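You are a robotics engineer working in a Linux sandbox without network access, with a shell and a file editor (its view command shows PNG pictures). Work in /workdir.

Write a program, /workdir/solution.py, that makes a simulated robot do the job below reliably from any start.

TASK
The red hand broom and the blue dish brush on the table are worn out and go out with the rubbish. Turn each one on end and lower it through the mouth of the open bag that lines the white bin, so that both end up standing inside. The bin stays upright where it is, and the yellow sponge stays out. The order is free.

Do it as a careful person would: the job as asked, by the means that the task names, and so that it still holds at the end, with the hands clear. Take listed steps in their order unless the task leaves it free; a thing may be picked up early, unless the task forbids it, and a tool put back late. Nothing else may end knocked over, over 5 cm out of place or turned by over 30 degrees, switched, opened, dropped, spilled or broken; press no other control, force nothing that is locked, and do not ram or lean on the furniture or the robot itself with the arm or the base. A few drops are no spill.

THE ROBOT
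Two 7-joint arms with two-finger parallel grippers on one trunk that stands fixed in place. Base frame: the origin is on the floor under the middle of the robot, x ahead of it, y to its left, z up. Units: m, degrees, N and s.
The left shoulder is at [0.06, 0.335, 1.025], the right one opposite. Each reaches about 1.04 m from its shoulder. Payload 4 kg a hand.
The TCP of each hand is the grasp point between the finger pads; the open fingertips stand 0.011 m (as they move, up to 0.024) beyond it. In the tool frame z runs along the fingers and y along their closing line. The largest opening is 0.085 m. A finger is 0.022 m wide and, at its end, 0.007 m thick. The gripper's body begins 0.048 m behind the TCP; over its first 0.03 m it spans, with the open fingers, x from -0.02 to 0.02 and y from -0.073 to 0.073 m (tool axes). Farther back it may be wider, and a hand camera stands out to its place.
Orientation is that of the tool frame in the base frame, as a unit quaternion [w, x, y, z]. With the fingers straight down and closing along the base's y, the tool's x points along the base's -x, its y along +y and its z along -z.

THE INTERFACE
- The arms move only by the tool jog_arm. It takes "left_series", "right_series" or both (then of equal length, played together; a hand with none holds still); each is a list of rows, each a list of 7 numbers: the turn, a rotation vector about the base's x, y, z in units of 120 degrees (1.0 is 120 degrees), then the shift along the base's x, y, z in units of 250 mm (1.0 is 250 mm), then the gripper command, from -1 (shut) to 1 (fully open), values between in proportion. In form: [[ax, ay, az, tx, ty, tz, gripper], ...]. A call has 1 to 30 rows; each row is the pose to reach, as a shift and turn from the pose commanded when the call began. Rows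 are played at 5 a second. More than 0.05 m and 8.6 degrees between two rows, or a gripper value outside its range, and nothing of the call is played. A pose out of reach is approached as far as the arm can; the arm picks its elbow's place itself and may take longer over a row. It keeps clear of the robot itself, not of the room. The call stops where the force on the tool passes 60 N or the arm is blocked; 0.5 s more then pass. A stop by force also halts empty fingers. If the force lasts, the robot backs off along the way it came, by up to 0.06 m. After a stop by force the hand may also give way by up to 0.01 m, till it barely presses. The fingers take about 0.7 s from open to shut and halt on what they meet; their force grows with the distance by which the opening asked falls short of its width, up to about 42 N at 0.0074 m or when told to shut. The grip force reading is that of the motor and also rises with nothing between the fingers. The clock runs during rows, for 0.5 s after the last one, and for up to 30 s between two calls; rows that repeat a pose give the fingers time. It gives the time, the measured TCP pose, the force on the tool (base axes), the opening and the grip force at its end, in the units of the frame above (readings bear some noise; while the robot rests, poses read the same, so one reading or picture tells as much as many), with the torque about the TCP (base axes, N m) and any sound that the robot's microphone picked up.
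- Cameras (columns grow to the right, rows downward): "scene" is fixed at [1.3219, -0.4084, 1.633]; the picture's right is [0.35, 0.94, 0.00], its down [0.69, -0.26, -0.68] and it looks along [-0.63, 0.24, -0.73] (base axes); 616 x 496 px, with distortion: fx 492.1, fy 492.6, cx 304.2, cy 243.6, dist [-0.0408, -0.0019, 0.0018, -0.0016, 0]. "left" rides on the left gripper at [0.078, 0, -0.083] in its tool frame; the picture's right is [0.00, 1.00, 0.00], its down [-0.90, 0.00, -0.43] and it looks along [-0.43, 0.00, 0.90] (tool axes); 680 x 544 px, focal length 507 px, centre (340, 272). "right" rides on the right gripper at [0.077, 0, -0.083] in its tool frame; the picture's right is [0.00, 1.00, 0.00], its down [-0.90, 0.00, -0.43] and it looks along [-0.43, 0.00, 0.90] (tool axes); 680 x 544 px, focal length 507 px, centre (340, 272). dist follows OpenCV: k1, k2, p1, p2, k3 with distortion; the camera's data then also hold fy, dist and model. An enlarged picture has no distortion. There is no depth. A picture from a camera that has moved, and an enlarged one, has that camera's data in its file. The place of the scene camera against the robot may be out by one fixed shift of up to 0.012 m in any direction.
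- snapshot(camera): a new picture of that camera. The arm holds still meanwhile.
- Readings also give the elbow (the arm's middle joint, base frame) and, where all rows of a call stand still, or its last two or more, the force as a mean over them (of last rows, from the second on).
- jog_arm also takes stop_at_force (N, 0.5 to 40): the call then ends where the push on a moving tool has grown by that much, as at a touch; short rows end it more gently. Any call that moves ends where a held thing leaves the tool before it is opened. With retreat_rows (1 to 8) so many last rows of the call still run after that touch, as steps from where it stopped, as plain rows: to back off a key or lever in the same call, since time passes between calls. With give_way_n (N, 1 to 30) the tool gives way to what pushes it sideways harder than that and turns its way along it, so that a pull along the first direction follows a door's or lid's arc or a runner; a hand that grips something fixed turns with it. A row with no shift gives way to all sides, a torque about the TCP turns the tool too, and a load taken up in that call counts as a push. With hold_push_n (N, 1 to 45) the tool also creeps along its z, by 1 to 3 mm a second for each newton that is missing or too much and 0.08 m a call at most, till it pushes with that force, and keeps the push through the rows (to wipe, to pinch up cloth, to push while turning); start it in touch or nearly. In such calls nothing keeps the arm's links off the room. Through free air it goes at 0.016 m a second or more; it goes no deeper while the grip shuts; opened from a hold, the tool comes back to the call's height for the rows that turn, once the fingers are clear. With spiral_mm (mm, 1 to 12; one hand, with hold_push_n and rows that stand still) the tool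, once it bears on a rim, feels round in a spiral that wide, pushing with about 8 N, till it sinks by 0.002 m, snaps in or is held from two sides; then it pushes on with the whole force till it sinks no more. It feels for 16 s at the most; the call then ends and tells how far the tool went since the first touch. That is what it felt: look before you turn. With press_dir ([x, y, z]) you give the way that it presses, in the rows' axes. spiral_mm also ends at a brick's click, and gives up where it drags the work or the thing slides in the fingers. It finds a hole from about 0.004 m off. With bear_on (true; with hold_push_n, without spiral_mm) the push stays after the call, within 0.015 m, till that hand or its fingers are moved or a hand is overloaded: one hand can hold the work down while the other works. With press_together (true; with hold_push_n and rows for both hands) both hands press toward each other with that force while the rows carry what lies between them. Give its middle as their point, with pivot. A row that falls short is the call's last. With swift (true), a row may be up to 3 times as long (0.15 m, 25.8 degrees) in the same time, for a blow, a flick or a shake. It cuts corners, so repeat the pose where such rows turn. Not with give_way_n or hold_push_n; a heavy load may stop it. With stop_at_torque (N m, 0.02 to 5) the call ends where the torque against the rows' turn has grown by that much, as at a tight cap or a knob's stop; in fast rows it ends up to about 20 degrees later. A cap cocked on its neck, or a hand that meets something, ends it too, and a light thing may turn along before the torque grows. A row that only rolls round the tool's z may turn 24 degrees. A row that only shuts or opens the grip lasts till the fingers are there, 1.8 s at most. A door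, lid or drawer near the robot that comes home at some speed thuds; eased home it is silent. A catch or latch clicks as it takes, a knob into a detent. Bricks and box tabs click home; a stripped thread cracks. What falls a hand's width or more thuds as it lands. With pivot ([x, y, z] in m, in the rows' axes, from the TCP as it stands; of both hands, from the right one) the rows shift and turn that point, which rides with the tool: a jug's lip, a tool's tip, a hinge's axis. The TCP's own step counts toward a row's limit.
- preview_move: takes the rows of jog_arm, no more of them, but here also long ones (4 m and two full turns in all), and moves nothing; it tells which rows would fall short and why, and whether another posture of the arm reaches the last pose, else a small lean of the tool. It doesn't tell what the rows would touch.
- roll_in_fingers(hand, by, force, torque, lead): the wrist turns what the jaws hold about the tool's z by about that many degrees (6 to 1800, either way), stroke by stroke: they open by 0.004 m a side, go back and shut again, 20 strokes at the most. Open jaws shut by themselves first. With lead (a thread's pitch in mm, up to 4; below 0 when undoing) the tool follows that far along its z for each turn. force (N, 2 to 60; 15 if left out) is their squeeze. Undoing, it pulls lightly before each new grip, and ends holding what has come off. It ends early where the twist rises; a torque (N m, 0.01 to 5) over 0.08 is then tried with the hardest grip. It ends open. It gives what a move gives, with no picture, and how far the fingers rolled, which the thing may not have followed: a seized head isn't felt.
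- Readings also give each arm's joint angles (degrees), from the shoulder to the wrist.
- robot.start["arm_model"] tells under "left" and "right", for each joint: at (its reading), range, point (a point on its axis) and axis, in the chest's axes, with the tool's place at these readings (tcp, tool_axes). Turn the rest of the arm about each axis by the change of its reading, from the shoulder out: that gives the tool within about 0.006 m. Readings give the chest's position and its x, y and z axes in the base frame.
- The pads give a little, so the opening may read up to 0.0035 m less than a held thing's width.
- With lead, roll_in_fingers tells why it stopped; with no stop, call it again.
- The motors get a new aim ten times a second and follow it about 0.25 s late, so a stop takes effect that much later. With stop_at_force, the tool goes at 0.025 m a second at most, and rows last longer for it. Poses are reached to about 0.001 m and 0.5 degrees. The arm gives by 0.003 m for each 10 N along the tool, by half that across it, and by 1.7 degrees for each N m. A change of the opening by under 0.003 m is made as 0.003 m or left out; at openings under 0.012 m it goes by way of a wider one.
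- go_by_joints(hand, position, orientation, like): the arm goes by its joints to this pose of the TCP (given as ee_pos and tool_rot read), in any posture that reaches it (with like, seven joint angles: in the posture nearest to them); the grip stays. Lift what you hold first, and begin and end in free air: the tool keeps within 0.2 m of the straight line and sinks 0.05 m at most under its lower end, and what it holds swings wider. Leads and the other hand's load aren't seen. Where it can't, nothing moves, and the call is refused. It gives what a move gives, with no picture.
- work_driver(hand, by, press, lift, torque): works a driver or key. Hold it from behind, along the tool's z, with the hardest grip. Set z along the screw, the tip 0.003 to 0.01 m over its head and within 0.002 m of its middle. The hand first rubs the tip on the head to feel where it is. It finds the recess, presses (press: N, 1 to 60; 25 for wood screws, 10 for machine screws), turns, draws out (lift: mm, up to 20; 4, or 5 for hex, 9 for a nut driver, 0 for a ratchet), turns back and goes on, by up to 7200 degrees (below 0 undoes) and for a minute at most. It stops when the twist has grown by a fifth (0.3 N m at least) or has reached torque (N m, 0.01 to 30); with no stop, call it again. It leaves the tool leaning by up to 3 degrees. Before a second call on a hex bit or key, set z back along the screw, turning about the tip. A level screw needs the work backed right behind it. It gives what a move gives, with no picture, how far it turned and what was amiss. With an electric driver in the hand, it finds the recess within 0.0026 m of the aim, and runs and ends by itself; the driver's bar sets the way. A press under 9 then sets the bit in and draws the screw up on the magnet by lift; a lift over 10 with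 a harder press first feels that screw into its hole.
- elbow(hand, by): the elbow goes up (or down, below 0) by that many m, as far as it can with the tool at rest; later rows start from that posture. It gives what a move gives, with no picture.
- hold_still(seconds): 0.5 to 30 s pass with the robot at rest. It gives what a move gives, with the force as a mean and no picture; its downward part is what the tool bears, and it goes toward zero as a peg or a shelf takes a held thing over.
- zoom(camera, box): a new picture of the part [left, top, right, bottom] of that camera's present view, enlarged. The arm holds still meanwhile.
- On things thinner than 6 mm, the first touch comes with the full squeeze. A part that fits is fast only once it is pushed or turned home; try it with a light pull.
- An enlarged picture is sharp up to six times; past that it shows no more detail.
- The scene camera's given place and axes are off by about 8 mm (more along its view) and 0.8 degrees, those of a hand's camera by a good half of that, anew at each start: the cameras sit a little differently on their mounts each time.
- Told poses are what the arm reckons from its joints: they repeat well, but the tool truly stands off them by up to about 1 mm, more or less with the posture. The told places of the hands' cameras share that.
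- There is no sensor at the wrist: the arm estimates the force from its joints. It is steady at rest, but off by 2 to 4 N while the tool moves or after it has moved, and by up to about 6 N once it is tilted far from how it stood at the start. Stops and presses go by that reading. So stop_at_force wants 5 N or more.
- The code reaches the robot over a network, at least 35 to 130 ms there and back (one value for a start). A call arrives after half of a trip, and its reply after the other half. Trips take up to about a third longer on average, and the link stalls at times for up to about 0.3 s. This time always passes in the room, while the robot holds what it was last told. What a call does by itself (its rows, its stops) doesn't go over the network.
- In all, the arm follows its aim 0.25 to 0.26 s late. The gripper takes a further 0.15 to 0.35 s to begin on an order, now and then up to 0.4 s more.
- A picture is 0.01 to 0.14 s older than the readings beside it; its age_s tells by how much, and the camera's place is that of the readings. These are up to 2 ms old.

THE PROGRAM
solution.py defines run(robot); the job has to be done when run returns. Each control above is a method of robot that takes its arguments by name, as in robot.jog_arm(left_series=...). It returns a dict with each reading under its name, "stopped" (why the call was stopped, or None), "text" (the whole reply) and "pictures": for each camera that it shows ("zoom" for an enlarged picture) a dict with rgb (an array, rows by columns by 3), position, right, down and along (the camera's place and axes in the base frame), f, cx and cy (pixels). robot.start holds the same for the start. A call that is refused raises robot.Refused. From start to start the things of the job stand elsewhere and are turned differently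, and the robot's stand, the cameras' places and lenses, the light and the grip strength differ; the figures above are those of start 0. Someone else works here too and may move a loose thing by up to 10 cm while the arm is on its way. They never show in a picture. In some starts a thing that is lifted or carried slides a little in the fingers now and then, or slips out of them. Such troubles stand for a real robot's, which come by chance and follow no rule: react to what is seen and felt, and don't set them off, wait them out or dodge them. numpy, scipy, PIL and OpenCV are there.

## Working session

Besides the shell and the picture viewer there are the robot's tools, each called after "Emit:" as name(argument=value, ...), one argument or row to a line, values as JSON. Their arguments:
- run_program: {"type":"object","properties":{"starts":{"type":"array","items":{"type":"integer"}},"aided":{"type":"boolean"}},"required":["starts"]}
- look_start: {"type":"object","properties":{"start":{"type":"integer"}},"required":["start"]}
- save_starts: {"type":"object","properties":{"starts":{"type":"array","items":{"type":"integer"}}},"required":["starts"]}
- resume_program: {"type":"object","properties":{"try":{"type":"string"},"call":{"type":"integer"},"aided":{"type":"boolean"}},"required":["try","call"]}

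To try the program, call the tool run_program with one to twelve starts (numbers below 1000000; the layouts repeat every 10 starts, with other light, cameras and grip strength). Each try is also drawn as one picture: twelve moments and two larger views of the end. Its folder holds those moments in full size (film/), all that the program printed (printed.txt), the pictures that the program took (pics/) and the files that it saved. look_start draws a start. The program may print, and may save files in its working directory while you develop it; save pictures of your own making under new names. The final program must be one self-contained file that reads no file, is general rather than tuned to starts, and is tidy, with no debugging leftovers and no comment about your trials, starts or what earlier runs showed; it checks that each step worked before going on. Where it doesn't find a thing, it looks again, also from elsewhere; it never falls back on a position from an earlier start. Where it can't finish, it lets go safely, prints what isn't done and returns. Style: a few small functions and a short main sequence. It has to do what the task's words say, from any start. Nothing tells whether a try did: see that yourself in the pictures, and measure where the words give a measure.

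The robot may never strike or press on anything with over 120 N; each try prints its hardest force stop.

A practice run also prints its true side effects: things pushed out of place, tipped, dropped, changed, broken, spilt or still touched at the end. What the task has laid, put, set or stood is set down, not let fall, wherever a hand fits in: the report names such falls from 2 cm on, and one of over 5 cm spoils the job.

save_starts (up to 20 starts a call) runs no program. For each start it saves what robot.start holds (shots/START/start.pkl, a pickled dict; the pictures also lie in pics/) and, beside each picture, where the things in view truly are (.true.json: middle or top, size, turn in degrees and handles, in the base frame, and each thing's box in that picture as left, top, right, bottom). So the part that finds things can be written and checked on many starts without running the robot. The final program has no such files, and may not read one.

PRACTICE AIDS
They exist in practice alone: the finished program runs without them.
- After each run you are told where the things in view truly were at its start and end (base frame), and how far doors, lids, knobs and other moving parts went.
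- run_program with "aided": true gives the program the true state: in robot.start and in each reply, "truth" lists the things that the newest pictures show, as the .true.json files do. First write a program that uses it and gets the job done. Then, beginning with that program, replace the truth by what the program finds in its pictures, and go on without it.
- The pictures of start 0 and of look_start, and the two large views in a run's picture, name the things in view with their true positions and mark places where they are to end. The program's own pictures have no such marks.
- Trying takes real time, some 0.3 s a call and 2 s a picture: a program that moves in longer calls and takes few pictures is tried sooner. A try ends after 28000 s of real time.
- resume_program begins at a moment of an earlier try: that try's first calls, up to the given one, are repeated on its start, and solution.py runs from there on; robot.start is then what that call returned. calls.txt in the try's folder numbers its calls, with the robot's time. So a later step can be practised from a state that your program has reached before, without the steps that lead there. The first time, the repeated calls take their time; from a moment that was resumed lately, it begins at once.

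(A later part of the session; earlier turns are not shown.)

```bash
cd /workdir/dev; cat p4_rig.py p5_job.py; cat dbg.py x_stress.py
```

```text
# ---------------------------------------------------------------- moving

class Rig:
    """The robot with its newest readings."""

    def __init__(self, robot):
        self.robot, self.state = robot, dict(robot.start)
        self.arms = [Arm(hand, robot.start) for hand in HANDS]
        self.command, self.shifts = dict.fromkeys(HANDS, 1.0), {}

    def call(self, control, **arguments):
        try:
            reply = getattr(self.robot, control)(**arguments)
        except self.robot.Refused as refusal:
            raise Trouble(f"{control} was refused: {refusal}") from refusal
        self.state.update(reply)
        return reply

    def picture(self, camera):
        return self.call("snapshot", camera=camera)["pictures"][camera]

    def calibrate(self, arm, start_pose):
        """Learns where the hand's camera sits, from the open fingers before two backgrounds."""
        pictures = self.robot.start["pictures"][arm.hand], self.picture(arm.hand)
        self.shifts[arm] = camera_shift([(View(picture, 0), hand) for picture, hand in zip(pictures, (start_pose, self.tool(arm)))])

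    def look(self):
        shifts = {arm.hand: self.tool(arm)[:3, :3] @ shift for arm, shift in self.shifts.items()}
        return [View(self.picture(camera), error, shifts.get(camera, 0.0)) for camera, error in CAMERAS.items()]

    def tool(self, arm):
        w, x, y, z = self.state[f"{arm.hand}_tool_rot"]
        return pose(self.state[f"{arm.hand}_ee_pos"], Rotation.from_quat([x, y, z, w]).as_matrix())

    def joints(self, arm):
        return np.array(self.state[f"{arm.hand}_joint angles"])

    def holding(self, arm):
        return self.command[arm.hand] < 0 and 0.005 < self.state[f"{arm.hand}_grip_width"] < 0.045 \
            and self.state[f"{arm.hand}_gripper_force"] > 5

    def fingers(self, arm, opening):
        self.command[arm.hand] = 2 * opening / 0.085 - 1
        self.call("jog_arm", **{f"{arm.hand}_series": [[0.0] * 6 + [self.command[arm.hand]]] * 3})

    def glide(self, arm, poses, pace=1.0, **options):
        """Moves through the poses in straight lines; gives the reason if the arm was stopped."""
        poses = list(poses)
        for _ in range(20):
            origin = here = self.tool(arm)
            rows = []
            while poses and len(rows) < 20:
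                distance, angle = apart(here, poses[0])
                steps = max(1, int(np.ceil(max(distance / 0.04, angle / 8) / pace)))
                turn = Rotation.from_matrix(poses[0][:3, :3] @ here[:3, :3].T).as_rotvec() / steps
                here = pose(here[:3, 3] + (poses[0] - here)[:3, 3] / steps, Rotation.from_rotvec(turn).as_matrix() @ here[:3, :3])
                turned = Rotation.from_matrix(here[:3, :3] @ origin[:3, :3].T).as_rotvec(degrees=True)
                rows.append(np.r_[turned / 120, (here - origin)[:3, 3] / 0.25, self.command[arm.hand]].tolist())
                poses = poses[1:] if steps == 1 else poses
            stopped = self.call("jog_arm", **{f"{arm.hand}_series": rows}, **options)["stopped"]
            if stopped:
                return stopped
            distance, angle = apart(self.tool(arm), here)
            if distance > 0.02 or angle > 8:
                return f"fell short by {distance:.3f} m and {angle:.0f} degrees"
            if not poses:
                break
        return None

    def take_posture(self, arm, q):
        """Swings the elbow to where it was planned, if the arm has chosen another place for it."""
        if np.abs(self.joints(arm) - q).max() > 15:
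            target = arm.reach(q)[0]
            x, y, z, w = Rotation.from_matrix(target[:3, :3]).as_quat().tolist()
            self.call("go_by_joints", hand=arm.hand, position=target[:3, 3].tolist(), orientation=[w, x, y, z], like=q.tolist())

    def move(self, arm, poses, pace=0.6, **options):
        """A glide that has to get there."""
        stopped = self.glide(arm, poses, pace, **options)
        if stopped:
            raise Trouble(f"the {arm.hand} arm stopped: {stopped}")

    def travel(self, arm, q, room, load=None):
        """Takes the arm through free air to a posture."""
        path = plan_route(arm, self.joints(arm), q, room, load)
        for part in (path[2:13:2], path[14::2]):
            self.move(arm, arm.reach(part)[0], 1.0 if load is None else 0.7)
            self.take_posture(arm, part[-1])
        if load is not None and not self.holding(arm):
            raise Trouble(f"the {arm.hand} hand lost its load")


# ---------------------------------------------------------------- the job

STEPS = 24      # the most looks and carries spent on a tool in one go


class Job:
    """The steps of the job, and what is known of the table."""

    def __init__(self, robot):
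        self.rig, self.tools, self.binned = Rig(robot), new_tools(), []
        self.bin_pose, self.sponge = pose([0.85, 0, 0]), np.zeros((0, 4))

    def balls_of(self, tools):
        return np.vstack([np.zeros((0, 4))] + [placed(tool.pose, tool.balls) for tool in tools if tool.pose is not None])

    def room(self, arm, but=None):
        """What is in the way of this arm, apart from one tool."""
        other = next(a for a in self.rig.arms if a is not arm)
        lying = self.balls_of(tool for tool in self.tools if tool is not but and tool not in self.binned)
        return Room(self.bin_pose, np.vstack([other.body(self.rig.joints(other), OPEN)[1][::2], self.sponge, lying]))

    def withdraw(self, arm, aside=0.0):
        q = lookout(arm, aside)
        if apart(self.rig.tool(arm), arm.reach(q)[0])[0] > 0.02:
            self.rig.travel(arm, q, self.room(arm))

    def prepare(self):
        """Lifts the hands over the height of the bin, turns their cameras to the table and calibrates them."""
        for arm in self.rig.arms:
            start_pose = self.rig.tool(arm)
            back = pose([-0.06, 0, 0.08]) @ start_pose
            self.rig.glide(arm, [back, raised(back, excess(RIM_Z + 0.08 - back[2, 3]))])
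            self.withdraw(arm)
            self.rig.calibrate(arm, start_pose)

    def see_table(self, views, tools):
        for tool in tools:
            tool.pose = find_on_table(tool, views, self.bin_pose)
        sponge = find_sponge(views)
        self.sponge = self.sponge if sponge is None else sponge

    def see_bin(self, views):
        """Follows the bin if it no longer stands where it stood."""
        bin_pose, clarity = find_bin(views, self.bin_pose[:2, 3], (0.12, 0.12))
        if clarity > max(CLEAR, 1.7 * cuff_contrast(views, np.array([place_of(self.bin_pose)]))[0]):
            self.bin_pose = bin_pose

    def survey(self, wanted):
        """Finds the bin and the things on the table, from other places too if the wanted tool does not show."""
        views = []
        for aside in (0.0, 0.13, -0.13):
            for arm in self.rig.arms:
                self.withdraw(arm, aside)
            views += self.rig.look()
            bin_pose, clarity = find_bin(views)
            if clarity > CLEAR:
                self.bin_pose = bin_pose
                self.see_table(views, [tool for tool in self.tools if tool not in self.binned])
                if wanted.pose is not None or self.see_inside(self.rig.arms[int(bin_pose[1, 3] < 0)], wanted):
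                    return
        raise DeadEnd(f"the {wanted.name if clarity > CLEAR else 'bin'} was not found")

    def pick_up(self, arm, tool, grasp, q):
        """Grasps and lifts the tool; gives its pose in the hand, or None if it lies elsewhere by now."""
        rig, planned = self.rig, tool.pose
        rig.fingers(arm, OPEN)
        rig.travel(arm, q, self.room(arm))
        views = rig.look()
        self.see_bin(views)
        self.see_table(views, [tool])
        if tool.pose is None:
            raise Trouble(f"the {tool.name} is out of sight")
        distance, angle = apart(tool.pose, planned)
        grasp = tool.pose @ np.linalg.inv(planned) @ grasp
        if distance > 0.03 or angle > 10 or self.room(arm, tool).gap(placed(grasp, hand_balls(OPEN))) < 0.008:
            return None
        held = np.linalg.inv(grasp) @ tool.pose
        try:
            rig.move(arm, [raised(grasp, 0.04)])
            rig.move(arm, [grasp], stop_at_force=9)
            rig.fingers(arm, 0)
            if apart(np.linalg.inv(self.see_load(arm, tool, held)), np.linalg.inv(held))[0] > 0.025:
                raise Trouble(f"the {tool.name} is not held where it should be")
        except Trouble:
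            rig.fingers(arm, OPEN)
            rig.glide(arm, [hover(grasp)], 0.6)
            raise
        rig.glide(arm, [raised(grasp, LIFT)], 0.5)
        return self.see_load(arm, tool, held)

    def see_load(self, arm, tool, held, views=None):
        """Checks the hold, and gives the tool's new pose in the hand if it has clearly slid or swung."""
        if not self.rig.holding(arm):
            raise Trouble(f"the {tool.name} is not in the hand")
        found = find_in_hand(tool, views or self.rig.look(), self.rig.tool(arm), held)
        distance, angle = (0, 0) if found is None else apart(np.linalg.inv(found), np.linalg.inv(held))
        return found if distance > 0.016 or angle > 6 else held

    def lay_down(self, arm, tool, held, target, q):
        """Carries the tool to a place on the table; wherever it gets, it lowers it until it rests before letting go."""
        rig = self.rig
        try:
            rig.travel(arm, q, self.room(arm, tool), placed(held, tool.balls))
            held = self.see_load(arm, tool, held)
            rig.move(arm, [raised(target, TABLE_Z + 0.025 - lowest(placed(target @ held, tool.balls)))], 0.5)
        finally:
            if rig.holding(arm):
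                hand = rig.tool(arm)
                rig.glide(arm, [raised(hand, TABLE_Z - 0.002 - lowest(placed(hand @ held, tool.balls)))], stop_at_force=6)
                rig.fingers(arm, OPEN)
                rig.glide(arm, [hover(rig.tool(arm))], 0.6)
        self.see_table(rig.look(), [tool])

    def bring_over_mouth(self, arm, tool, held):
        """Turns the tool on end over the bin; gives the way down, planned for the hold and bin as seen from there."""
        rig, contents = self.rig, self.balls_of(self.binned)
        path, drop, cost = plan_insertion(arm, tool, held, self.bin_pose, contents)
        for tries in range(4):
            if drop > 0.03 or cost > 0.3:
                break
            distance, angle = apart(rig.tool(arm), arm.reach(path[0])[0])
            if distance > 0.03 or angle > 10:
                rig.travel(arm, path[0], self.room(arm, tool), placed(held, tool.balls))
            elif tries:
                return arm.reach(path)[0], held
            views = rig.look()
            held = self.see_load(arm, tool, held, views)
            self.see_bin(views)
            path, drop, cost = plan_insertion(arm, tool, held, self.bin_pose, contents, path[-1])
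        raise Trouble(f"the hand cannot follow the {tool.name} into the bin")

    def stand_in_bin(self, arm, tool, held):
        """Lowers the tool until it stands on the bottom, lets go and draws the hand out."""
        rig = self.rig
        for _ in range(2):
            way, held = self.bring_over_mouth(arm, tool, held)
            rig.move(arm, way[:1], 0.5)
            for part, force in ((way[1:5], 8), (way[5:9], 8), (way[9:12], 8), ([*way[12:], raised(way[-1], -0.02)], 6)):
                if rig.glide(arm, part, stop_at_force=force):
                    break
            depth = rig.tool(arm)[2, 3]
            if depth < way[-1][2, 3] + 0.03 or not rig.holding(arm):
                rig.fingers(arm, RELEASE)
            rig.move(arm, [p for p in way[::-1] if p[2, 3] > depth + 0.01] or way[:1], 0.5)
            if not rig.holding(arm):
                if self.see_inside(arm, tool):
                    return
                raise Trouble(f"the {tool.name} does not show in the bin")
        raise Trouble(f"the {tool.name} was held up on its way down")

    def see_inside(self, arm, tool):
        """Looks into the bin from over its mouth, and tells whether the tool is there."""
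        q = over_bin(arm, self.bin_pose)
        if q is not None:
            self.use(arm)
            self.rig.fingers(arm, 0.085)
            self.rig.travel(arm, q, self.room(arm, tool))
        views = self.rig.look()
        for other in self.binned:
            found = find_in_bin(other, views, self.bin_pose)
            other.pose = other.pose if found is None else found
        tool.pose = find_in_bin(tool, views, self.bin_pose)
        if tool.pose is not None:
            self.binned.append(tool)
        return tool in self.binned

    def takers(self, tool):
        """The arms that can put the tool into the bin, the one on its side of the bin first."""
        held = np.linalg.inv(end_grasps(tool)[0]) @ tool.pose
        costs = {arm: plan_insertion(arm, tool, held, self.bin_pose, self.balls_of(self.binned))[2] for arm in self.rig.arms}
        able = [arm for arm, cost in costs.items() if cost < max(0.075, 1.3 * min(costs.values()))]
        return sorted(able, key=lambda arm: arm.side * (self.bin_pose[1, 3] - tool.pose[1, 3]))

    def use(self, arm):
        for other in self.rig.arms:
            if other is not arm:
                self.withdraw(other)

    def carry(self, tool, arm, grasp, q, *new_place):
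        """Takes the tool to a new place on the table, or else into the bin; it is put back if that fails."""
        self.use(arm)
        held = self.pick_up(arm, tool, grasp, q)
        if held is not None and new_place:
            self.lay_down(arm, tool, held, *new_place)
        elif held is not None:
            try:
                self.stand_in_bin(arm, tool, held)
            finally:
                if self.rig.holding(arm):
                    self.lay_down(arm, tool, held, grasp, q)

    def next_step(self, tool):
        """A plan to take the tool into the bin, else to lay it ready for that, else to get it into the open."""
        arms, takers = self.rig.arms, self.takers(tool)
        for arm in takers:
            plan = plan_end_grasp(arm, tool, self.room(arm, tool))
            if plan:
                return arm, *plan
        from_above = grasps(tool, tool.holds[0], (90,), (0,))[0]
        for arm, next_grasp in [(arm, end_grasps(tool)[0]) for arm in takers] + [(arm, from_above) for arm in arms]:
            room = self.room(arm, tool)
            plan = plan_relaying(sorted(arms, key=lambda a: a is not arm), tool, better_places(arm, tool, next_grasp, room), room)
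            if plan:
                return plan
        raise DeadEnd(f"no hand can take the {tool.name} where it lies")

    def throw_out(self, tool):
        """Works on a tool until it is in the bin; after each trouble it is looked for anew."""
        tool.pose = None
        for _ in range(STEPS):
            try:
                if tool.pose is None:
                    self.survey(tool)
                else:
                    self.carry(tool, *self.next_step(tool))
            except Trouble as trouble:
                print(trouble)
                tool.pose = None
                if isinstance(trouble, DeadEnd):
                    return
            if tool in self.binned:
                return

    def finish(self):
        """Draws the hands back and tells what is not done."""
        for arm in self.rig.arms:
            try:
                self.withdraw(arm)
            except Trouble as trouble:
                print(trouble)
        for tool in self.tools:
            if tool not in self.binned:
                print(f"Not done: the {tool.name} is not in the bin.")
            elif abs(tool.pose[2, 0]) < np.cos(np.radians(50)):
                print(f"Not done: the {tool.name} lies in the bin and does not stand.")


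def run(robot):
    job = Job(robot)
    job.prepare()
    for tool in 2 * job.tools:
        if tool not in job.binned:
            job.throw_out(tool)
    job.finish()


# ======== debug tail
import pickle, time, traceback
np.set_printoptions(precision=3, suppress=True, linewidth=200)
DEBUG = {}; TRUTH = {}; G = {'n': 0, 'rig': None, 'k': 0}
NAME = {'dish brush': 'dish brush', 'hand broom': 'hand brush'}
LOG = open('log.txt', 'w'); NOTES = []; _print = print
def log(*a):
    _print('[%3d %5.1f]' % (G['n'], G['rig'].state['time_s']), *a, file=LOG, flush=True)
def print(*a): log('PRINT', *a); NOTES.append('%d:%s' % (G['n'], ' '.join(map(str, a))[:70]))
_call = Rig.call
def call(self, control, **kw):
    G['rig'] = self; rep = _call(self, control, **kw); G['n'] += 1
    for t in rep.get('truth', []):
        if 'centre' in t:
            old = TRUTH.get(t['name'])
            if old and t['name'] in ('rubbish bin', 'sponge') and np.abs(np.subtract(old['centre'], t['centre'])).max() > 0.0015: print('!! MOVED', t['name'], old['centre'], t['centre'], t['yaw'], t['tilt'])
            TRUTH[t['name']] = dict(t, at=G['n'])
    if rep.get('stopped'): log('stopped:', control, rep['stopped'][:90], [(rep.get(h + '_ee_pos'), rep.get(h + '_wrist_force')) for h in HANDS if h + '_series' in kw])
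    if 'sound' in rep.get('text', '').lower(): log('SOUND', [l for l in rep['text'].split('\n') if 'sound' in l.lower()])
    return rep
Rig.call = call
_View = View.__init__
def vinit(self, *a): _View(self, *a); self.raw = a
View.__init__ = vinit
def d3(P): return '%s yaw %4.0f tilt %3.0f lean %2.0f' % (P[:3, 3], place_of(P)[2], np.degrees(np.arccos(np.clip(P[2, 2], -1, 1))), np.degrees(np.arccos(abs(P[2, 0]))))
def versus(tool, P):
    t = TRUTH.get(NAME[tool.name]); fresh = t and t['at'] > G['n'] - 3
    if P is None: return 'NONE cover %.2f' % DEBUG.get('cover', -1) + (' truth %s' % t['centre'] if fresh else '')
    other = [c for c, F in zip(DEBUG['score'], DEBUG['frames']) if apart(F, P)[1] > 30] or [99]
    s = d3(P) + ' cost %.0f cov %.2f marg %.1f' % (DEBUG['cost'][DEBUG['best']], DEBUG['cover'], min(other) - DEBUG['score'].min())
    if fresh:
        e = (1000 * (P[:3, 3] - t['centre'])).round().astype(int)
        s += ' | err %s true yaw %.0f tilt %.0f%s' % (e, t['yaw'], t['tilt'], ' !!ERR' if np.abs(e).max() > 15 else '')
    return s
def keep(kind, tool, views, *args):
    G['k'] += 1; t = TRUTH.get(NAME[tool.name])
    if G.get('aided'): pickle.dump((kind, tool.name, [v.raw for v in views], args, t if t and t['at'] > G['n'] - 3 else None), open('fit_%02d_%s.pkl' % (G['k'], kind), 'wb'))
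_t, _h, _b, _fb, _pi, _pt, _pe = find_on_table, find_in_hand, find_in_bin, find_bin, plan_insertion, plan_relaying, plan_end_grasp
def find_on_table(tool, views, *a):
    P = _t(tool, views, *a); keep('table', tool, views, *a); log(G['k'], 'table', tool.name, versus(tool, P)); return P
def find_in_hand(tool, views, hand, held):
    H = _h(tool, views, hand, held); keep('hand', tool, views, hand, held); r = G['rig'].state
    al = lambda H: 'alpha %.0f tcp %s' % (np.degrees(np.arctan2(H[0, 0], H[2, 0])), (1000 * np.linalg.inv(H)[:3, 3]).round())
    log(G['k'], 'hand', al(held), '->', 'None' if H is None else al(H), 'w', [(r[h + '_grip_width'], r[h + '_gripper_force']) for h in HANDS if G['rig'].command[h] < -0.9], versus(tool, None if H is None else hand @ H)); return H
def find_in_bin(tool, views, *a):
    P = _b(tool, views, *a); keep('bin', tool, views, *a); log(G['k'], 'inbin', tool.name, versus(tool, P)); return P
def find_bin(views, *a):
    B, c = _fb(views, *a); t = TRUTH.get('rubbish bin')
    log('bin', len(views), np.array(place_of(B)), 'clarity %.0f' % c, '' if not t else 'err %s %.1f' % ((1000 * (B[:2, 3] - t['centre'][:2])).round(), (place_of(B)[2] - t['yaw'] + 90) % 180 - 90)); return B, c
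def plan_insertion(arm, tool, held, B, contents, *a):
    path, drop, cost = _pi(arm, tool, held, B, contents, *a); F, body = arm.body(path, RELEASE); load = placed(F @ held, tool.balls)
    log('insertion', arm.hand, 'drop %.3f cost %.3f gaps %.3f %.3f cont %.3f' % (drop, cost, gap_to_bin(body, B, 'wall').min(), gap_to_bin(load, B, 'wall').min(), gap_between(np.concatenate([body, load], -2), contents).min()), 'q', path[-1].round().astype(int), 'corner', DEBUG['corner'], 'foot', placed(F[-1] @ held, (0.13, 0, 0.01))[0, :2], 'z %.3f' % F[-1][2, 3]); return path, drop, cost
def plan_relaying(*a):
    r = _pt(*a); log('relaying', len(a[2]), r and (r[0].hand, r[1][:3, 3], r[3][:3, 3])); return r
_fingers = Rig.fingers
def fingers(self, arm, opening):
    def tr():
        if G['aided']: self.call('snapshot', camera='scene'); self.call('snapshot', camera=arm.hand); return {k[:4]: (t['centre'], t['yaw'], t['tilt'], t.get('handles')) for k, t in TRUTH.items() if 'brush' in k and t['at'] > G['n'] - 2 and t['centre'][2] > 0.792}
    if opening == RELEASE and G.get('verbose'): log('release at', self.tool(arm)[:3, 3], 'F', self.state[arm.hand + '_wrist_force'], tr())
    _fingers(self, arm, opening)
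    if opening == RELEASE and G.get('verbose'): log('released', tr())
Rig.fingers = fingers
_run = run
def run(robot):
    G['aided'] = 'truth' in robot.start
    for t in robot.start.get('truth', []):
        if 'centre' in t: TRUTH[t['name']] = dict(t, at=0)
    G['verbose'] = True
    try: _run(robot)
    finally: _print(' | '.join(NOTES))
    log('END', {k: (t['centre'], t['tilt'], t.get('handles')) for k, t in TRUTH.items() if 'brush' in k}, 'cpu %.0f' % time.process_time())


# ======== practice only: let go at a random moment of a carry to exercise the recovery
SR = np.random.default_rng(); S = {'rows': None, 'n': {}}
_travel = Rig.travel
def travel(self, arm, q, room, load=None):
    if load is not None:
        k = len(load); S['n'].setdefault(k, 0)
        if S['n'][k] < 3 and arm.reach(q)[0][2, 3] > 1.15 and self.tool(arm)[2, 3] < 1.1: S.update(rows=int(SR.integers(2, 40)), arm=arm, load=load, k=k)
    try: _travel(self, arm, q, room, load)
    finally: S['rows'] = None
Rig.travel = travel
_call2 = Rig.call
def call2(self, control, **kw):
    if S['rows'] is None or control != 'jog_arm': return _call2(self, control, **kw)
    arm = S['arm']; rows = kw[arm.hand + '_series']
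    if S['rows'] >= len(rows): S['rows'] -= len(rows); return _call2(self, control, **kw)
    k = S['rows']; S['rows'] = None; S['n'][S['k']] += 1; o = self.tool(arm); r = np.array(rows[min(k + 2, len(rows) - 1)])
    rows = rows[:k] + [x[:6] + [2 * 0.03 / 0.085 - 1] for x in (rows + [rows[-1]] * 4)[k:k + 4]]
    rep = _call2(self, control, **{arm.hand + '_series': rows})
    L = placed(pose(o[:3, 3] + 0.25 * r[3:6], Rotation.from_rotvec(120 * r[:3], degrees=True).as_matrix() @ o[:3, :3]), S['load'])
    _call2(self, 'hold_still', seconds=2); self.fingers(arm, 0); t = _call2(self, 'snapshot', camera='scene')['truth']
    name = 'dish brush' if S['k'] == len(new_tools()[0].balls) else 'hand brush'
    log('DROP', name, '|', *L[:, :3].mean(0).round(3), '|', *((L[0, :3] - L[-1, :3]) / 0.25).round(2), '| %.3f |' % (lowest(L) - TABLE_Z), [x['centre'] for x in t if x['name'] == name])
    return dict(rep, stopped='practice drop')
Rig.call = call2
```

```bash
cd /workdir/dev; cat fits.py t_all.py t_ins.py t_route.py data.py base.py; cat ../runs/023_start0/log.txt | cut -c1-260
```

```text
from data import *
import time,sys
DEBUG={}
for f in ('p1_model','p2_plan','p3_vision'): exec(open('/workdir/dev/'+f+'.py').read())
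def load(path):
    kind,name,raws,args,truth=pickle.load(open(path,'rb'))
    tool=[t for t in new_tools() if t.name==name][0]
    return kind,tool,[View(*r) for r in raws],args,truth
def fit(kind,tool,views,args):
    if kind=='table': return find_on_table(tool,views,*args)
    if kind=='bin': return find_in_bin(tool,views,*args)
    H=find_in_hand(tool,views,*args); return None if H is None else args[0]@H
def overlay(view,tool,P,truth=None,half=170,zoom=1.5):
    im=np.uint8(255*(np.clip(np.exp(view.tones)-3,0,255)/255)**.6); im=cv2.resize(im,None,fx=zoom,fy=zoom)
    for l in patches(view,tool.colour)[1]:
        l=(l*zoom).astype(int); im[l[:,1],l[:,0]]=(0,255,0)
    def pr(p):
        d=(np.atleast_2d(p)[:,:3]-view.position)@view.matrix.T; return d[:,:2]/d[:,2:]*zoom,d[:,2]
    c=None
    if P is not None:
        B=placed(P,tool.plastic); uv,z=pr(B); m=np.zeros(im.shape[:2],np.uint8)
        for (u,v),zz,r in zip(uv,z,B[:,3]):
            if zz>.01 and abs(u)<5000 and abs(v)<5000: cv2.circle(m,(int(u*8),int(v*8)),int(8*zoom*507*r/zz),1,-1,8,3)
        for l in cv2.findContours(m,cv2.RETR_EXTERNAL,cv2.CHAIN_APPROX_NONE)[0]: im[l[:,0,1],l[:,0,0]]=(255,255,0)
        c=pr(P[:3,3])[0][0]
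    if truth:
        c=pr(truth['centre'])[0][0]
        if abs(c).max()<5000: cv2.drawMarker(im,tuple(int(x) for x in c),(255,0,255),0,12)
    h=int(half*zoom)
    if c is None: c=np.array(im.shape[1::-1])/2
    u,w=np.clip(c,0,np.array(im.shape[1::-1])-1).astype(int)
    return np.pad(im,((h,h),(h,h),(0,0)))[w:w+2*h,u:u+2*h].copy()
if __name__=='__main__':
    ims=[]
    for p in sys.argv[1:]:
        p=glob.glob('/workdir/runs/'+p+'*')[0]
        kind,tool,views,args,truth=load(p); P=fit(kind,tool,views,args)
        print(p,None if P is None else P[:3,3],truth and truth['centre'],DEBUG['p'][DEBUG['best']], [v.raw[2] if hasattr(v,'raw') else 0 for v in views])
        ims+=[overlay(v,tool,P,truth) for v in views[:3]]
    tile(ims,3)
from fits import *
import fits
pat=sys.argv[1]; kind0=sys.argv[2]; only=sys.argv[3] if len(sys.argv)>3 else ''
E=[]
for p in sorted(glob.glob('/workdir/runs/%s/fit_*_%s.pkl'%(pat,kind0))):
    kind,tool,views,args,t=load(p)
    if not t or len(views)>3: continue
    if only=='rolled' and not(t['tilt']>20 and .755<t['centre'][2]<.8): continue
    if only in('dish','hand') and not tool.name.startswith(only): continue
    t0=time.time(); P=fit(kind,tool,views,args); name=p[14:-4]
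    if P is None: print(name,tool.name[:4],'NONE cov %.2f'%DEBUG.get('cover',-1),t['centre'],t['tilt']); continue
    e=1000*(P[:3,3]-t['centre']); b=DEBUG['best']; other=[c for c,F in zip(DEBUG['score'],DEBUG['frames']) if apart(F,P)[1]>30] or [99]
    E.append(e); h=np.linalg.inv(P)@np.r_[t['handles'][0],1]
    print(name,tool.name[:4],'n',len(DEBUG['score']),'err',e.round(),'yaw %4.0f/%4.0f tilt %3.0f/%3.0f z %.3f cost %2.0f cov %.2f marg %4.1f t %.1f'%(place_of(P)[2],t['yaw'],np.degrees(np.arccos(P[2,2])),t['tilt'],t['centre'][2],DEBUG['cost'][b],DEBUG['cover'],min(other)-DEBUG['score'][b],time.time()-t0),'handle',(1000*h[:3]).round(),'dz %.0f'%(1000*(t['handles'][0][2]-t['centre'][2])))
print(np.sqrt((np.array(E)**2).mean(0)))
from t_tool import *
def rest_pose(tool,P,corner):
    ends=placed(P,[(tool.balls[:,0].max(),0,.01),(tool.balls[:,0].min(),0,.01)]); f=ends[0]; L=np.linalg.norm(ends[1]-f); d=corner-f[:2]
    R=Rotation.align_vectors([np.r_[d,np.sqrt(L*L-d@d)]],[ends[1]-f])[0].as_matrix(); return pose(f,R)@pose(-f)@P
def show(a,tool,held,B,cont,label):
    t=time.time(); path,drop,cost=plan_insertion(a,tool,held,B,cont); F,body=a.body(path,RELEASE); load=placed(F@held,tool.balls); P=F[-1]@held; c=DEBUG['corner']
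    R=rest_pose(tool,P,c); loc=lambda p:(1000*(p[:2]-B[:2,3])@B[:2,:2]).round(); foot=placed(P,(tool.balls[:,0].max(),0,.01))[0]
    off=np.degrees(np.angle(complex(*-P[:2,0])/complex(*(c-foot[:2])))); hd=np.degrees(np.angle(complex(*F[-1][:2,2])/complex(*(c-foot[:2]))))
    print('%s %-5s %-5s drop %2.0f cost %.3f gaps %2.0f %2.0f cont %3.0f corner %s foot %s lean %2.0f side %3.0f fwd %3.0f off %3.0f hand %4.0f final %2.0f step %2.0f'%(label,tool.name[:4],a.hand,1000*drop,cost,1000*gap_to_bin(body,B,'wall').min(),1000*gap_to_bin(load,B,'wall').min(),1000*gap_between(np.concatenate([body,load],-2),cont).min(),np.sign(loc(c)),loc(foot),np.degrees(np.arccos(-P[2,0])),np.degrees(np.arcsin(P[2,1])),np.degrees(np.arcsin(P[2,2])),off,hd,np.degrees(np.arccos(-R[2,0])),np.abs(np.diff(path,axis=0)).max()))
    return placed(R,tool.balls)
if __name__=='__main__':
  for i in (0,1,2,3,4,5,6,8,9):
    st,v=look(i); arms=[Arm(h,st) for h in HANDS]; tools=new_tools(); x,y,yaw=LAY[i][0]; B=pose([x,y,0],euler('Z',yaw)); H=[]
    for tool,(x,y,yaw),z in zip(tools,LAY[i][:0:-1],(.77,.789)):
        tool.pose=pose([x,y,z],euler('Z',yaw)); H.append(np.linalg.inv(end_grasps(tool)[0])@tool.pose)
    show(arms[0],tools[0],H[0],B,np.zeros((0,4)),'L%d'%i)
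    cont=show(arms[1],tools[0],H[0],B,np.zeros((0,4)),'L%d'%i)
    for a in arms: show(a,tools[1],H[1],B,cont,'  ')
from fits import *
import fits
def draw(img,arm,path,tool,held,B):
    F=arm.reach(path)[0]; S=330
    top=lambda p:(int(260-p[1]*S),int(400-(p[0]-.15)*S)); side=lambda p:(int(500+(p[0]-.3)*S),int(380-(p[2]-.7)*S))
    cv2.rectangle(img,top((.57,.65)),top((1.25,-.65)),(120,120,120)); cv2.line(img,side((.57,0,.75)),side((1.1,0,.75)),(120,120,120)); cv2.line(img,side((.57,0,1.11)),side((1.1,0,1.11)),(60,60,120))
    for p in placed(B,rim_line(0)): cv2.circle(img,top(p),1,(255,255,255))
    for i,f in enumerate(F[::2]):
        e=placed(f@held,[(-.13,0,0),(.13,0,0)]); c=(255,20*i,0)
        for pr in (top,side): cv2.line(img,pr(e[0]),pr(e[1]),c,1); cv2.circle(img,pr(e[1]),3,c,-1)
ims=[]
for i,k,h,tp in ((0,0,1,None),(0,1,1,None),(1,0,1,None),(3,1,0,None),(8,0,1,(.69,-.29,63)),(9,0,1,None),(6,0,1,None),(4,1,0,(.66,.43,0))):
    st,v=look(i); arm=Arm(HANDS[h],st); x,y,yaw=LAY[i][0]; B=pose([x,y,0],euler('Z',yaw)); tool=new_tools()[k]; x,y,yaw=tp or LAY[i][2-k]
    tool.pose=pose([x,y,(.77,.789)[k]],euler('Z',yaw)); room=Room(B,np.zeros((0,4))); g,q=plan_end_grasp(arm,tool,room); held=np.linalg.inv(g)@tool.pose
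    q0=posture_for(arm,raised(g,LIFT),[q]); q1=plan_insertion(arm,tool,held,B,np.zeros((0,4)))[0][0]; load=placed(held,tool.balls)
    t=time.time(); path=plan_route(arm,q0,q1,room,load); F=arm.reach(path)[0]; r=fall_risk(placed(F,load))
    T=sum(max(d/.04,a/8)/.7 for d,a in (apart(a,b) for a,b in zip(F[::2],F[2::2])))/5
    print(i,k,'t %.1f'%(time.time()-t),'dur %.1f'%T,(100*r).round().astype(int),q0.round(),q1.round())
    img=np.zeros((400,780,3),np.uint8); draw(img,arm,path,tool,held,B); ims.append(img)
tile(ims,2)
import pickle,glob,numpy as np,cv2
np.set_printoptions(precision=3,suppress=True,linewidth=170)
LAY={0:((.75,-.261,88),(.679,.07,58),(.70,-.542,-34)),1:((.825,0,90),(.715,.399,18),(.772,-.419,-2)),2:((.812,.079,-5),(.67,.431,-107),(.75,-.147,178)),3:((.715,.143,180),(.741,.443,-30),(.731,-.364,-5)),4:((.655,-.001,115),(.686,.455,116),(.702,-.308,-14)),5:((.732,-.069,173),(.757,.546,-88),(.67,-.459,100)),6:((.775,0,90),(.669,.596,-116),(.735,-.418,-38)),7:((.825,0,90),(.886,.31,-93),(.801,-.3,-87)),8:((.793,.034,3),(.726,.385,-30),(.752,-.209,-164)),9:((.663,-.079,176),(.77,.186,116),(.634,-.408,31))}
LOOK={int(p.split('start')[1].split('/')[0]):p for p in glob.glob('/workdir/runs/0*_start*/look.pkl')}
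def look(s):
    d=pickle.load(open(LOOK[s],'rb')); return d['start'],[v['pictures'][c] for v,c in zip(d['views'],('left','right','scene'))]
def tile(ims,cols,scale=1,out='/tmp/m.png'):
    ims=[cv2.resize(np.ascontiguousarray(i if i.ndim==3 else np.dstack([i]*3)),None,fx=scale,fy=scale,interpolation=cv2.INTER_AREA) for i in ims]
    h=max(i.shape[0] for i in ims); w=max(i.shape[1] for i in ims); M=np.zeros((h*((len(ims)+cols-1)//cols),w*cols,3),np.uint8)
    for j,i in enumerate(ims): M[h*(j//cols):h*(j//cols)+i.shape[0],w*(j%cols):w*(j%cols)+i.shape[1]]=i
    cv2.imwrite(out,M[:,:,::-1])
import numpy as np, cv2, pickle
from scipy.spatial.transform import Rotation as Rot, Slerp
np.set_printoptions(precision=4, suppress=True, linewidth=160)
def unit(v): v=np.asarray(v,float); return v/np.linalg.norm(v)
def q2R(q): return Rot.from_quat([q[1],q[2],q[3],q[0]]).as_matrix()
def R2q(R): x,y,z,w=Rot.from_matrix(R).as_quat(); return [float(w),float(x),float(y),float(z)]
def frame(z,x):
    z=unit(z); x=unit(np.asarray(x,float)-np.dot(x,z)*z); return np.column_stack([x,np.cross(z,x),z])
class Bot:
    def __init__(s,robot): s.r=robot; s.st=dict(robot.start); s.grip={'left':1.,'right':1.}; s.pics=[]
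    def upd(s,rep):
        s.st.update({k:v for k,v in rep.items()}); return rep
    def pose(s,h): return np.array(s.st[h+'_ee_pos']),q2R(s.st[h+'_tool_rot'])
    def rows(s,h,way,step=0.04,ang=8.0):
        p0,R0=s.pose(h); out=[]; p,R=p0,R0
        for p1,R1 in way:
            p1=np.array(p1,float); rv=Rot.from_matrix(R1@R.T).as_rotvec()
            n=max(1,int(np.ceil(max(np.linalg.norm(p1-p)/step,np.degrees(np.linalg.norm(rv))/ang))))
            for i in range(1,n+1): out.append((p+(p1-p)*i/n,Rot.from_rotvec(rv*i/n).as_matrix()@R))
            p,R=p1,R1
        return out
    def enc(s,h,poses):
        p0,R0=s.pose(h)
        return [[*map(float,np.degrees(Rot.from_matrix(R@R0.T).as_rotvec())/120),*map(float,(p-p0)/0.25),float(s.grip[h])] for p,R in poses]
    def move(s,h,way,step=0.04,ang=8.0,**kw):
        poses=s.rows(h,way,step,ang)
        for i in range(0,len(poses),18):
            rep=s.upd(s.r.jog_arm(**{h+'_series':s.enc(h,poses[i:i+18])},**kw))
            if rep['stopped']: print('stopped',rep['stopped']); break
        p,R=s.pose(h); print(h,'at',p,'err',np.linalg.norm(p-way[-1][0]).round(4),np.degrees(Rot.from_matrix(R@way[-1][1].T).magnitude()).round(1),s.st[h+'_joint angles'],'F',s.st[h+'_wrist_force'],'T',s.st[h+'_torque'],'w',s.st[h+'_grip_width'])
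        return rep
    def fingers(s,h,g):
        s.grip[h]=g; rep=s.upd(s.r.jog_arm(**{h+'_series':[[0,0,0,0,0,0,g]]*3})); print('grip',s.st[h+'_grip_width'],s.st[h+'_gripper_force']); return rep
    def snap(s,c):
        rep=s.upd(s.r.snapshot(camera=c)); return rep['pictures'][c]
def truth(rep): 
    t=rep['truth']; t=t['things'] if isinstance(t,dict) else t
    return {x['name']:x for x in t}
[ 12  24.2] bin 3 [ 0.75  -0.262 84.729] clarity 19 err [ 0. -1.] -3.3
[ 12  24.2] 1 table dish brush [ 0.701 -0.54   0.77 ] yaw  -34 tilt   0 lean 90 cost 4 cov 1.00 marg 6.6 | err [1 2 0] true yaw -34 tilt 0
[ 12  24.2] 2 table hand broom [0.683 0.072 0.789] yaw   58 tilt   0 lean 90 cost 7 cov 1.00 marg 21.8 | err [4 2 0] true yaw 58 tilt 0
[ 12  24.2] insertion left drop 0.063 cost 0.293 gaps 0.000 0.004 cont 0.945 q [ 32  67 -16  18 -10  49  40] corner [ 0.686 -0.145] foot [ 0.793 -0.268] z 1.036
[ 12  24.2] insertion right drop 0.000 cost 0.038 gaps 0.015 0.025 cont 0.945 q [-16  51 -35  61  -3  47  48] corner [ 0.835 -0.159] foot [ 0.754 -0.221] z 0.976
[ 18  38.9] bin 3 [ 0.779 -0.276 94.062] clarity 4 err [ 29. -15.] 6.1
[ 18  38.9] 3 table dish brush [ 0.696 -0.538  0.77 ] yaw  -34 tilt   0 lean 90 cost 3 cov 1.00 marg 7.6 | err [-4  4  0] true yaw -34 tilt 0
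[ 24  45.5] 4 hand alpha -48 tcp [-97.   0.   5.] -> alpha -47 tcp [-99.  -0.   7.] w [(0.0248, 41.9)] [ 0.698 -0.539  0.766] yaw  -35 tilt   2 lean 88 cost 7 cov 1.00 marg 18.4 | err [-3  2 -4] true yaw -35 tilt 0
[ 28  48.0] 5 hand alpha -47 tcp [-99.  -0.   7.] -> alpha -48 tcp [-102.   -0.    8.] w [(0.0248, 41.3)] [ 0.68  -0.527  0.878] yaw  -34 tilt   1 lean 90 cost 6 cov 1.00 marg 20.2 | err [-1  0 -3] true yaw -34 tilt 0
[ 28  48.0] insertion right drop 0.000 cost 0.036 gaps 0.015 0.024 cont 0.945 q [-15  50 -33  61  -3  46  47] corner [ 0.835 -0.159] foot [ 0.756 -0.219] z 0.981
[ 35  61.5] 6 hand alpha -48 tcp [-102.   -0.    8.] -> alpha -44 tcp [-101.   -0.    7.] w [(0.0244, 41.8)] [ 0.739 -0.252  1.274] yaw   10 tilt 104 lean 15 cost 9 cov 0.92 marg 104.3 | err [1 2 3] true yaw 10 tilt 104
[ 35  61.5] bin 3 [  0.737  -0.232 173.537] clarity 11 err [-13.  29.] 85.5
[ 35  61.5] insertion right drop 0.000 cost 0.036 gaps 0.017 0.027 cont 0.945 q [-10  47 -26  61  -1  46  37] corner [ 0.835 -0.159] foot [ 0.759 -0.222] z 0.980
[ 40  83.1] stopped: jog_arm stopped in row 3 (right hand): the force on the tool changed by as much as was asked; the commanded pose now lies on the row's line, as far along as t
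[ 42  83.1] release at [ 0.79  -0.196  0.984] F [0.0, 2.0, 0.4] {'dish': ([0.781, -0.203, 0.879], -144.0, 81, [[0.793, -0.193, 0.943]])}
[ 45  85.6] released {'dish': ([0.795, -0.187, 0.877], -137.0, 71, [[0.814, -0.168, 0.936]])}
[ 54  99.9] 7 inbin dish brush [ 0.798 -0.186  0.876] yaw -138 tilt  72 lean 18 cost 3 cov 0.97 marg 0.1 | err [ 3  1 -1] true yaw -137 tilt 71
[ 59 104.2] bin 3 [ 0.751 -0.262 84.601] clarity 19 err [ 1. -1.] -3.4
[ 59 104.2] 8 table hand broom [0.683 0.072 0.789] yaw   58 tilt   0 lean 90 cost 8 cov 1.00 marg 20.6 | err [4 2 0] true yaw 58 tilt 0
[ 59 104.2] insertion left drop 0.077 cost 0.325 gaps 0.003 0.003 cont 0.026 q [ 55  63  66  20 -42  67 -25] corner [ 0.836 -0.159] foot [ 0.698 -0.206] z 1.082
[ 59 104.2] insertion right drop 0.000 cost 0.035 gaps 0.018 0.013 cont 0.056 q [ 31  53  39  52  11  64 -72] corner [ 0.815 -0.378] foot [ 0.759 -0.304] z 1.006
[ 65 116.4] bin 3 [ 0.778 -0.265 91.605] clarity 4 err [28. -4.] 3.6
[ 65 116.4] 9 table hand broom [0.679 0.07  0.789] yaw   58 tilt   0 lean 90 cost 10 cov 1.00 marg 17.6 | err [0 0 0] true yaw 58 tilt 0
[ 71 123.2] 10 hand alpha -54 tcp [-106.   -0.   20.] -> alpha -53 tcp [-106.    0.   21.] w [(0.0216, 42.1)] [0.679 0.071 0.788] yaw   58 tilt   1 lean 90 cost 10 cov 1.00 marg 103.9 | err [ 0  1 -1] true yaw 58 tilt 0
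[ 75 125.9] 11 hand alpha -53 tcp [-106.    0.   21.] -> alpha -54 tcp [-105.    0.   21.] w [(0.0216, 41.8)] [0.666 0.052 0.9  ] yaw   58 tilt   2 lean 89 cost 6 cov 1.00 marg 107.6 | err [-1  1  0] true yaw 58 tilt 1
[ 75 125.9] insertion right drop 0.000 cost 0.035 gaps 0.018 0.013 cont 0.055 q [ 31  53  39  53  10  63 -71] corner [ 0.815 -0.378] foot [ 0.76  -0.303] z 1.005
[ 76 130.4] stopped: jog_arm stopped in row 10 (right hand): the held thing left the tool; the commanded pose is now the measured one
[ 76 130.4] PRINT the right arm stopped: stopped in row 10 (right hand): the held thing left the tool; the commanded pose is now the measured one
[ 81 136.7] bin 3 [ 0.751 -0.263 84.861] clarity 19 err [ 1. -2.] -3.1
[ 81 136.7] 12 table hand broom NONE cover 1.00 truth [0.309, -0.011, 0.031]
[ 87 145.1] 13 inbin dish brush [ 0.802 -0.186  0.864] yaw -133 tilt 119 lean 30 cost 3 cov 0.95 marg 0.1 | err [  7   1 -13] true yaw -137 tilt 71
[ 87 145.1] 14 inbin hand broom NONE cover 0.95 truth [0.309, -0.011, 0.031]
[ 94 153.7] bin 6 [ 0.751 -0.263 87.176] clarity 33 err [ 1. -2.] -0.8
[ 94 153.7] 15 table hand broom NONE cover 0.95
[102 167.5] 16 inbin dish brush [ 0.798 -0.186  0.876] yaw -137 tilt  72 lean 18 cost 3 cov 0.97 marg 0.4 | err [ 3  1 -1] true yaw -137 tilt 71
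[102 167.5] 17 inbin hand broom NONE cover 0.97 truth [0.31, -0.012, 0.031]
[109 176.7] bin 9 [ 0.751 -0.263 87.035] clarity 53 err [ 1. -2.] -1.0
[109 176.7] 18 table hand broom NONE cover 0.35 truth [0.31, -0.012, 0.031]
[117 191.3] 19 inbin dish brush [ 0.799 -0.186  0.876] yaw -136 tilt  72 lean 18 cost 3 cov 0.98 marg 0.6 | err [ 4  1 -1] true yaw -137 tilt 71
[117 191.3] 20 inbin hand broom NONE cover 0.98 truth [0.31, -0.012, 0.031]
[117 191.3] PRINT the hand broom was not found
[122 195.7] bin 3 [ 0.751 -0.262 84.483] clarity 19 err [ 1. -1.] -3.5
[122 195.7] 21 table hand broom NONE cover 0.98 truth [0.31, -0.012, 0.031]
[128 203.5] 22 inbin dish brush [ 0.798 -0.187  0.877] yaw -137 tilt  73 lean 17 cost 3 cov 0.94 marg 0.0 | err [3 0 0] true yaw -137 tilt 71
[128 203.5] 23 inbin hand broom NONE cover 0.94 truth [0.311, -0.012, 0.031]
[135 211.9] bin 6 [ 0.751 -0.262 86.145] clarity 32 err [ 1. -1.] -1.9
[135 211.9] 24 table hand broom NONE cover 0.94
[143 226.0] 25 inbin dish brush [ 0.798 -0.186  0.876] yaw -137 tilt  72 lean 18 cost 3 cov 0.93 marg 0.2 | err [ 3  1 -1] true yaw -137 tilt 71
[143 226.0] 26 inbin hand broom NONE cover 0.93 truth [0.311, -0.012, 0.031]
[150 235.3] bin 9 [ 0.751 -0.262 86.98 ] clarity 54 err [ 1. -1.] -1.0
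[150 235.3] 27 table hand broom NONE cover 0.93 truth [0.311, -0.013, 0.031]
[158 250.4] 28 inbin dish brush [ 0.799 -0.186  0.876] yaw -137 tilt  72 lean 18 cost 3 cov 0.94 marg 0.2 | err [ 4  1 -1] true yaw -137 tilt 71
[158 250.4] 29 inbin hand broom NONE cover 0.94 truth [0.311, -0.013, 0.031]
[158 250.4] PRINT the hand broom was not found
[163 255.1] bin 3 [ 0.75  -0.262 84.562] clarity 18 err [ 0. -1.] -3.4
[163 255.1] 30 table hand broom NONE cover 0.02 truth [0.312, -0.013, 0.031]
[169 262.7] 31 inbin dish brush [ 0.798 -0.187  0.877] yaw -138 tilt  72 lean 18 cost 3 cov 0.98 marg 0.5 | err [3 0 0] true yaw -137 tilt 71
[169 262.7] 32 inbin hand broom NONE cover 0.98 truth [0.312, -0.013, 0.031]
[176 272.0] bin 6 [ 0.75  -0.262 86.231] clarity 32 err [ 0. -1.] -1.8
[176 272.0] 33 table hand broom [0.956 0.819 0.789] yaw  -90 tilt   0 lean 90 cost 35 cov 0.50 marg 0.3
[176 272.0] insertion left drop 0.077 cost 0.326 gaps 0.003 0.003 cont 0.028 q [ 57  64  78  20 -53  69 -25] corner [ 0.832 -0.157] foot [ 0.695 -0.208] z 1.082
[176 272.0] insertion right drop 0.000 cost 0.035 gaps 0.018 0.013 cont 0.056 q [ 31  53  39  54  11  62 -70] corner [ 0.818 -0.377] foot [ 0.76  -0.304] z 1.006
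[176 272.0] turning None
[176 272.0] PRINT no hand can take the hand broom where it lies
[183 286.0] bin 3 [ 0.751 -0.261 84.419] clarity 19 err [ 1. -0.] -3.6
[183 286.0] 34 table hand broom NONE cover 0.50 truth [0.312, -0.013, 0.031]
[189 293.4] 35 inbin dish brush [ 0.798 -0.186  0.876] yaw -137 tilt  72 lean 18 cost 3 cov 0.93 marg 0.2 | err [ 3  1 -1] true yaw -137 tilt 71
[189 293.4] 36 inbin hand broom NONE cover 0.93 truth [0.312, -0.013, 0.031]
[197 304.2] bin 6 [ 0.751 -0.262 86.318] clarity 32 err [ 1. -1.] -1.7
[197 304.2] 37 table hand broom NONE cover 0.93
[205 318.0] 38 inbin dish brush [ 0.798 -0.186  0.876] yaw -138 tilt  72 lean 18 cost 3 cov 0.93 marg 0.0 | err [ 3  1 -1] true yaw -137 tilt 71
[205 318.0] 39 inbin hand broom NONE cover 0.93 truth [0.313, -0.014, 0.031]
[212 327.1] bin 9 [ 0.751 -0.262 87.019] clarity 53 err [ 1. -1.] -1.0
[212 327.1] 40 table hand broom NONE cover 0.35 truth [0.313, -0.014, 0.031]
[220 342.3] 41 inbin dish brush [ 0.798 -0.187  0.876] yaw -137 tilt  72 lean 18 cost 3 cov 0.94 marg 0.5 | err [ 3  0 -1] true yaw -137 tilt 71
[220 342.3] 42 inbin hand broom NONE cover 0.94 truth [0.313, -0.014, 0.031]
[220 342.3] PRINT the hand broom was not found
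[225 346.7] bin 3 [ 0.751 -0.262 84.522] clarity 19 err [ 1. -1.] -3.5
[225 346.7] 43 table hand broom NONE cover 0.94 truth [0.313, -0.014, 0.031]
[231 354.1] 44 inbin dish brush [ 0.802 -0.186  0.864] yaw -134 tilt 119 lean 30 cost 3 cov 0.95 marg 0.1 | err [  7   1 -13] true yaw -137 tilt 71
[231 354.1] 45 inbin hand broom NONE cover 0.95 truth [0.313, -0.014, 0.031]
[238 363.4] bin 6 [ 0.751 -0.262 86.226] clarity 32 err [ 1. -1.] -1.8
[238 363.4] 46 table hand broom NONE cover 0.95
[246 377.6] 47 inbin dish brush [ 0.798 -0.186  0.877] yaw -138 tilt  72 lean 18 cost 3 cov 0.97 marg 0.4 | err [3 1 0] true yaw -137 tilt 71
[246 377.6] 48 inbin hand broom NONE cover 0.97 truth [0.314, -0.014, 0.03]
[253 386.9] bin 9 [ 0.751 -0.262 87.023] clarity 54 err [ 1. -1.] -1.0
[253 386.9] 49 table hand broom NONE cover 0.38 truth [0.314, -0.014, 0.03]
[261 401.9] 50 inbin dish brush [ 0.798 -0.187  0.876] yaw -137 tilt  72 lean 18 cost 3 cov 0.94 marg 0.3 | err [ 3  0 -1] true yaw -137 tilt 71
[261 401.9] 51 inbin hand broom NONE cover 0.94 truth [0.314, -0.014, 0.03]
[261 401.9] PRINT the hand broom was not found
[266 406.4] bin 3 [ 0.751 -0.262 84.688] clarity 19 err [ 1. -1.] -3.3
[266 406.4] 52 table hand broom NONE cover 0.94 truth [0.315, -0.014, 0.03]
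[272 413.8] 53 inbin dish brush [ 0.798 -0.186  0.876] yaw -137 tilt  72 lean 18 cost 3 cov 0.97 marg 0.6 | err [ 3  1 -1] true yaw -137 tilt 71
[272 413.8] 54 inbin hand broom NONE cover 0.97 truth [0.315, -0.015, 0.03]
[279 423.0] bin 6 [ 0.751 -0.262 87.241] clarity 32 err [ 1. -1.] -0.8
[279 423.0] 55 table hand broom NONE cover 0.97
[287 436.7] 56 inbin dish brush [ 0.797 -0.187  0.876] yaw -137 tilt  72 lean 18 cost 3 cov 0.95 marg 0.2 | err [ 2  0 -1] true yaw -137 tilt 71
[287 436.7] 57 inbin hand broom NONE cover 0.95 truth [0.315, -0.015, 0.03]
[294 445.8] bin 9 [ 0.751 -0.262 86.98 ] clarity 53 err [ 1. -1.] -1.0
[294 445.8] 58 table hand broom NONE cover 0.38 truth [0.316, -0.015, 0.03]
[302 461.7] 59 inbin dish brush [ 0.798 -0.186  0.876] yaw -137 tilt  72 lean 18 cost 3 cov 0.94 marg 0.3 | err [ 3  1 -1] true yaw -137 tilt 71
[302 461.7] 60 inbin hand broom NONE cover 0.94 truth [0.316, -0.015, 0.03]
[302 461.7] PRINT the hand broom was not found
[307 467.0] bin 3 [ 0.75  -0.262 84.665] clarity 19 err [ 0. -1.] -3.3
[307 467.0] 61 table hand broom NONE cover 0.12 truth [0.316, -0.015, 0.03]
[313 475.3] 62 inbin dish brush [ 0.803 -0.186  0.864] yaw -132 tilt 119 lean 31 cost 3 cov 0.95 marg 0.1 | err [  8   1 -13] true yaw -137 tilt 71
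[313 475.3] 63 inbin hand broom NONE cover 0.95 truth [0.316, -0.015, 0.03]
[320 484.3] bin 6 [ 0.75  -0.262 86.275] clarity 32 err [ 0. -1.] -1.7
[320 484.3] 64 table hand broom NONE cover 0.12
[328 497.3] 65 inbin dish brush [ 0.797 -0.185  0.877] yaw -139 tilt  72 lean 18 cost 3 cov 0.95 marg 0.2 | err [2 2 0] true yaw -137 tilt 71
[328 497.3] 66 inbin hand broom NONE cover 0.95 truth [0.317, -0.015, 0.03]
[335 505.9] bin 9 [ 0.75  -0.262 87.017] clarity 53 err [ 0. -1.] -1.0
[335 505.9] 67 table hand broom NONE cover 0.39 truth [0.317, -0.016, 0.03]
[343 521.3] 68 inbin dish brush [ 0.799 -0.186  0.876] yaw -138 tilt  72 lean 18 cost 3 cov 0.97 marg 0.4 | err [ 4  1 -1] true yaw -137 tilt 71
[343 521.3] 69 inbin hand broom NONE cover 0.97 truth [0.317, -0.016, 0.03]
[343 521.3] PRINT the hand broom was not found
[345 525.8] END {'hand brush': ([0.317, -0.016, 0.03], 52, [[0.358, -0.094, 0.026]]), 'dish brush': ([0.795, -0.187, 0.877], 71, [[0.814, -0.168, 0.936]])} cpu 128
```

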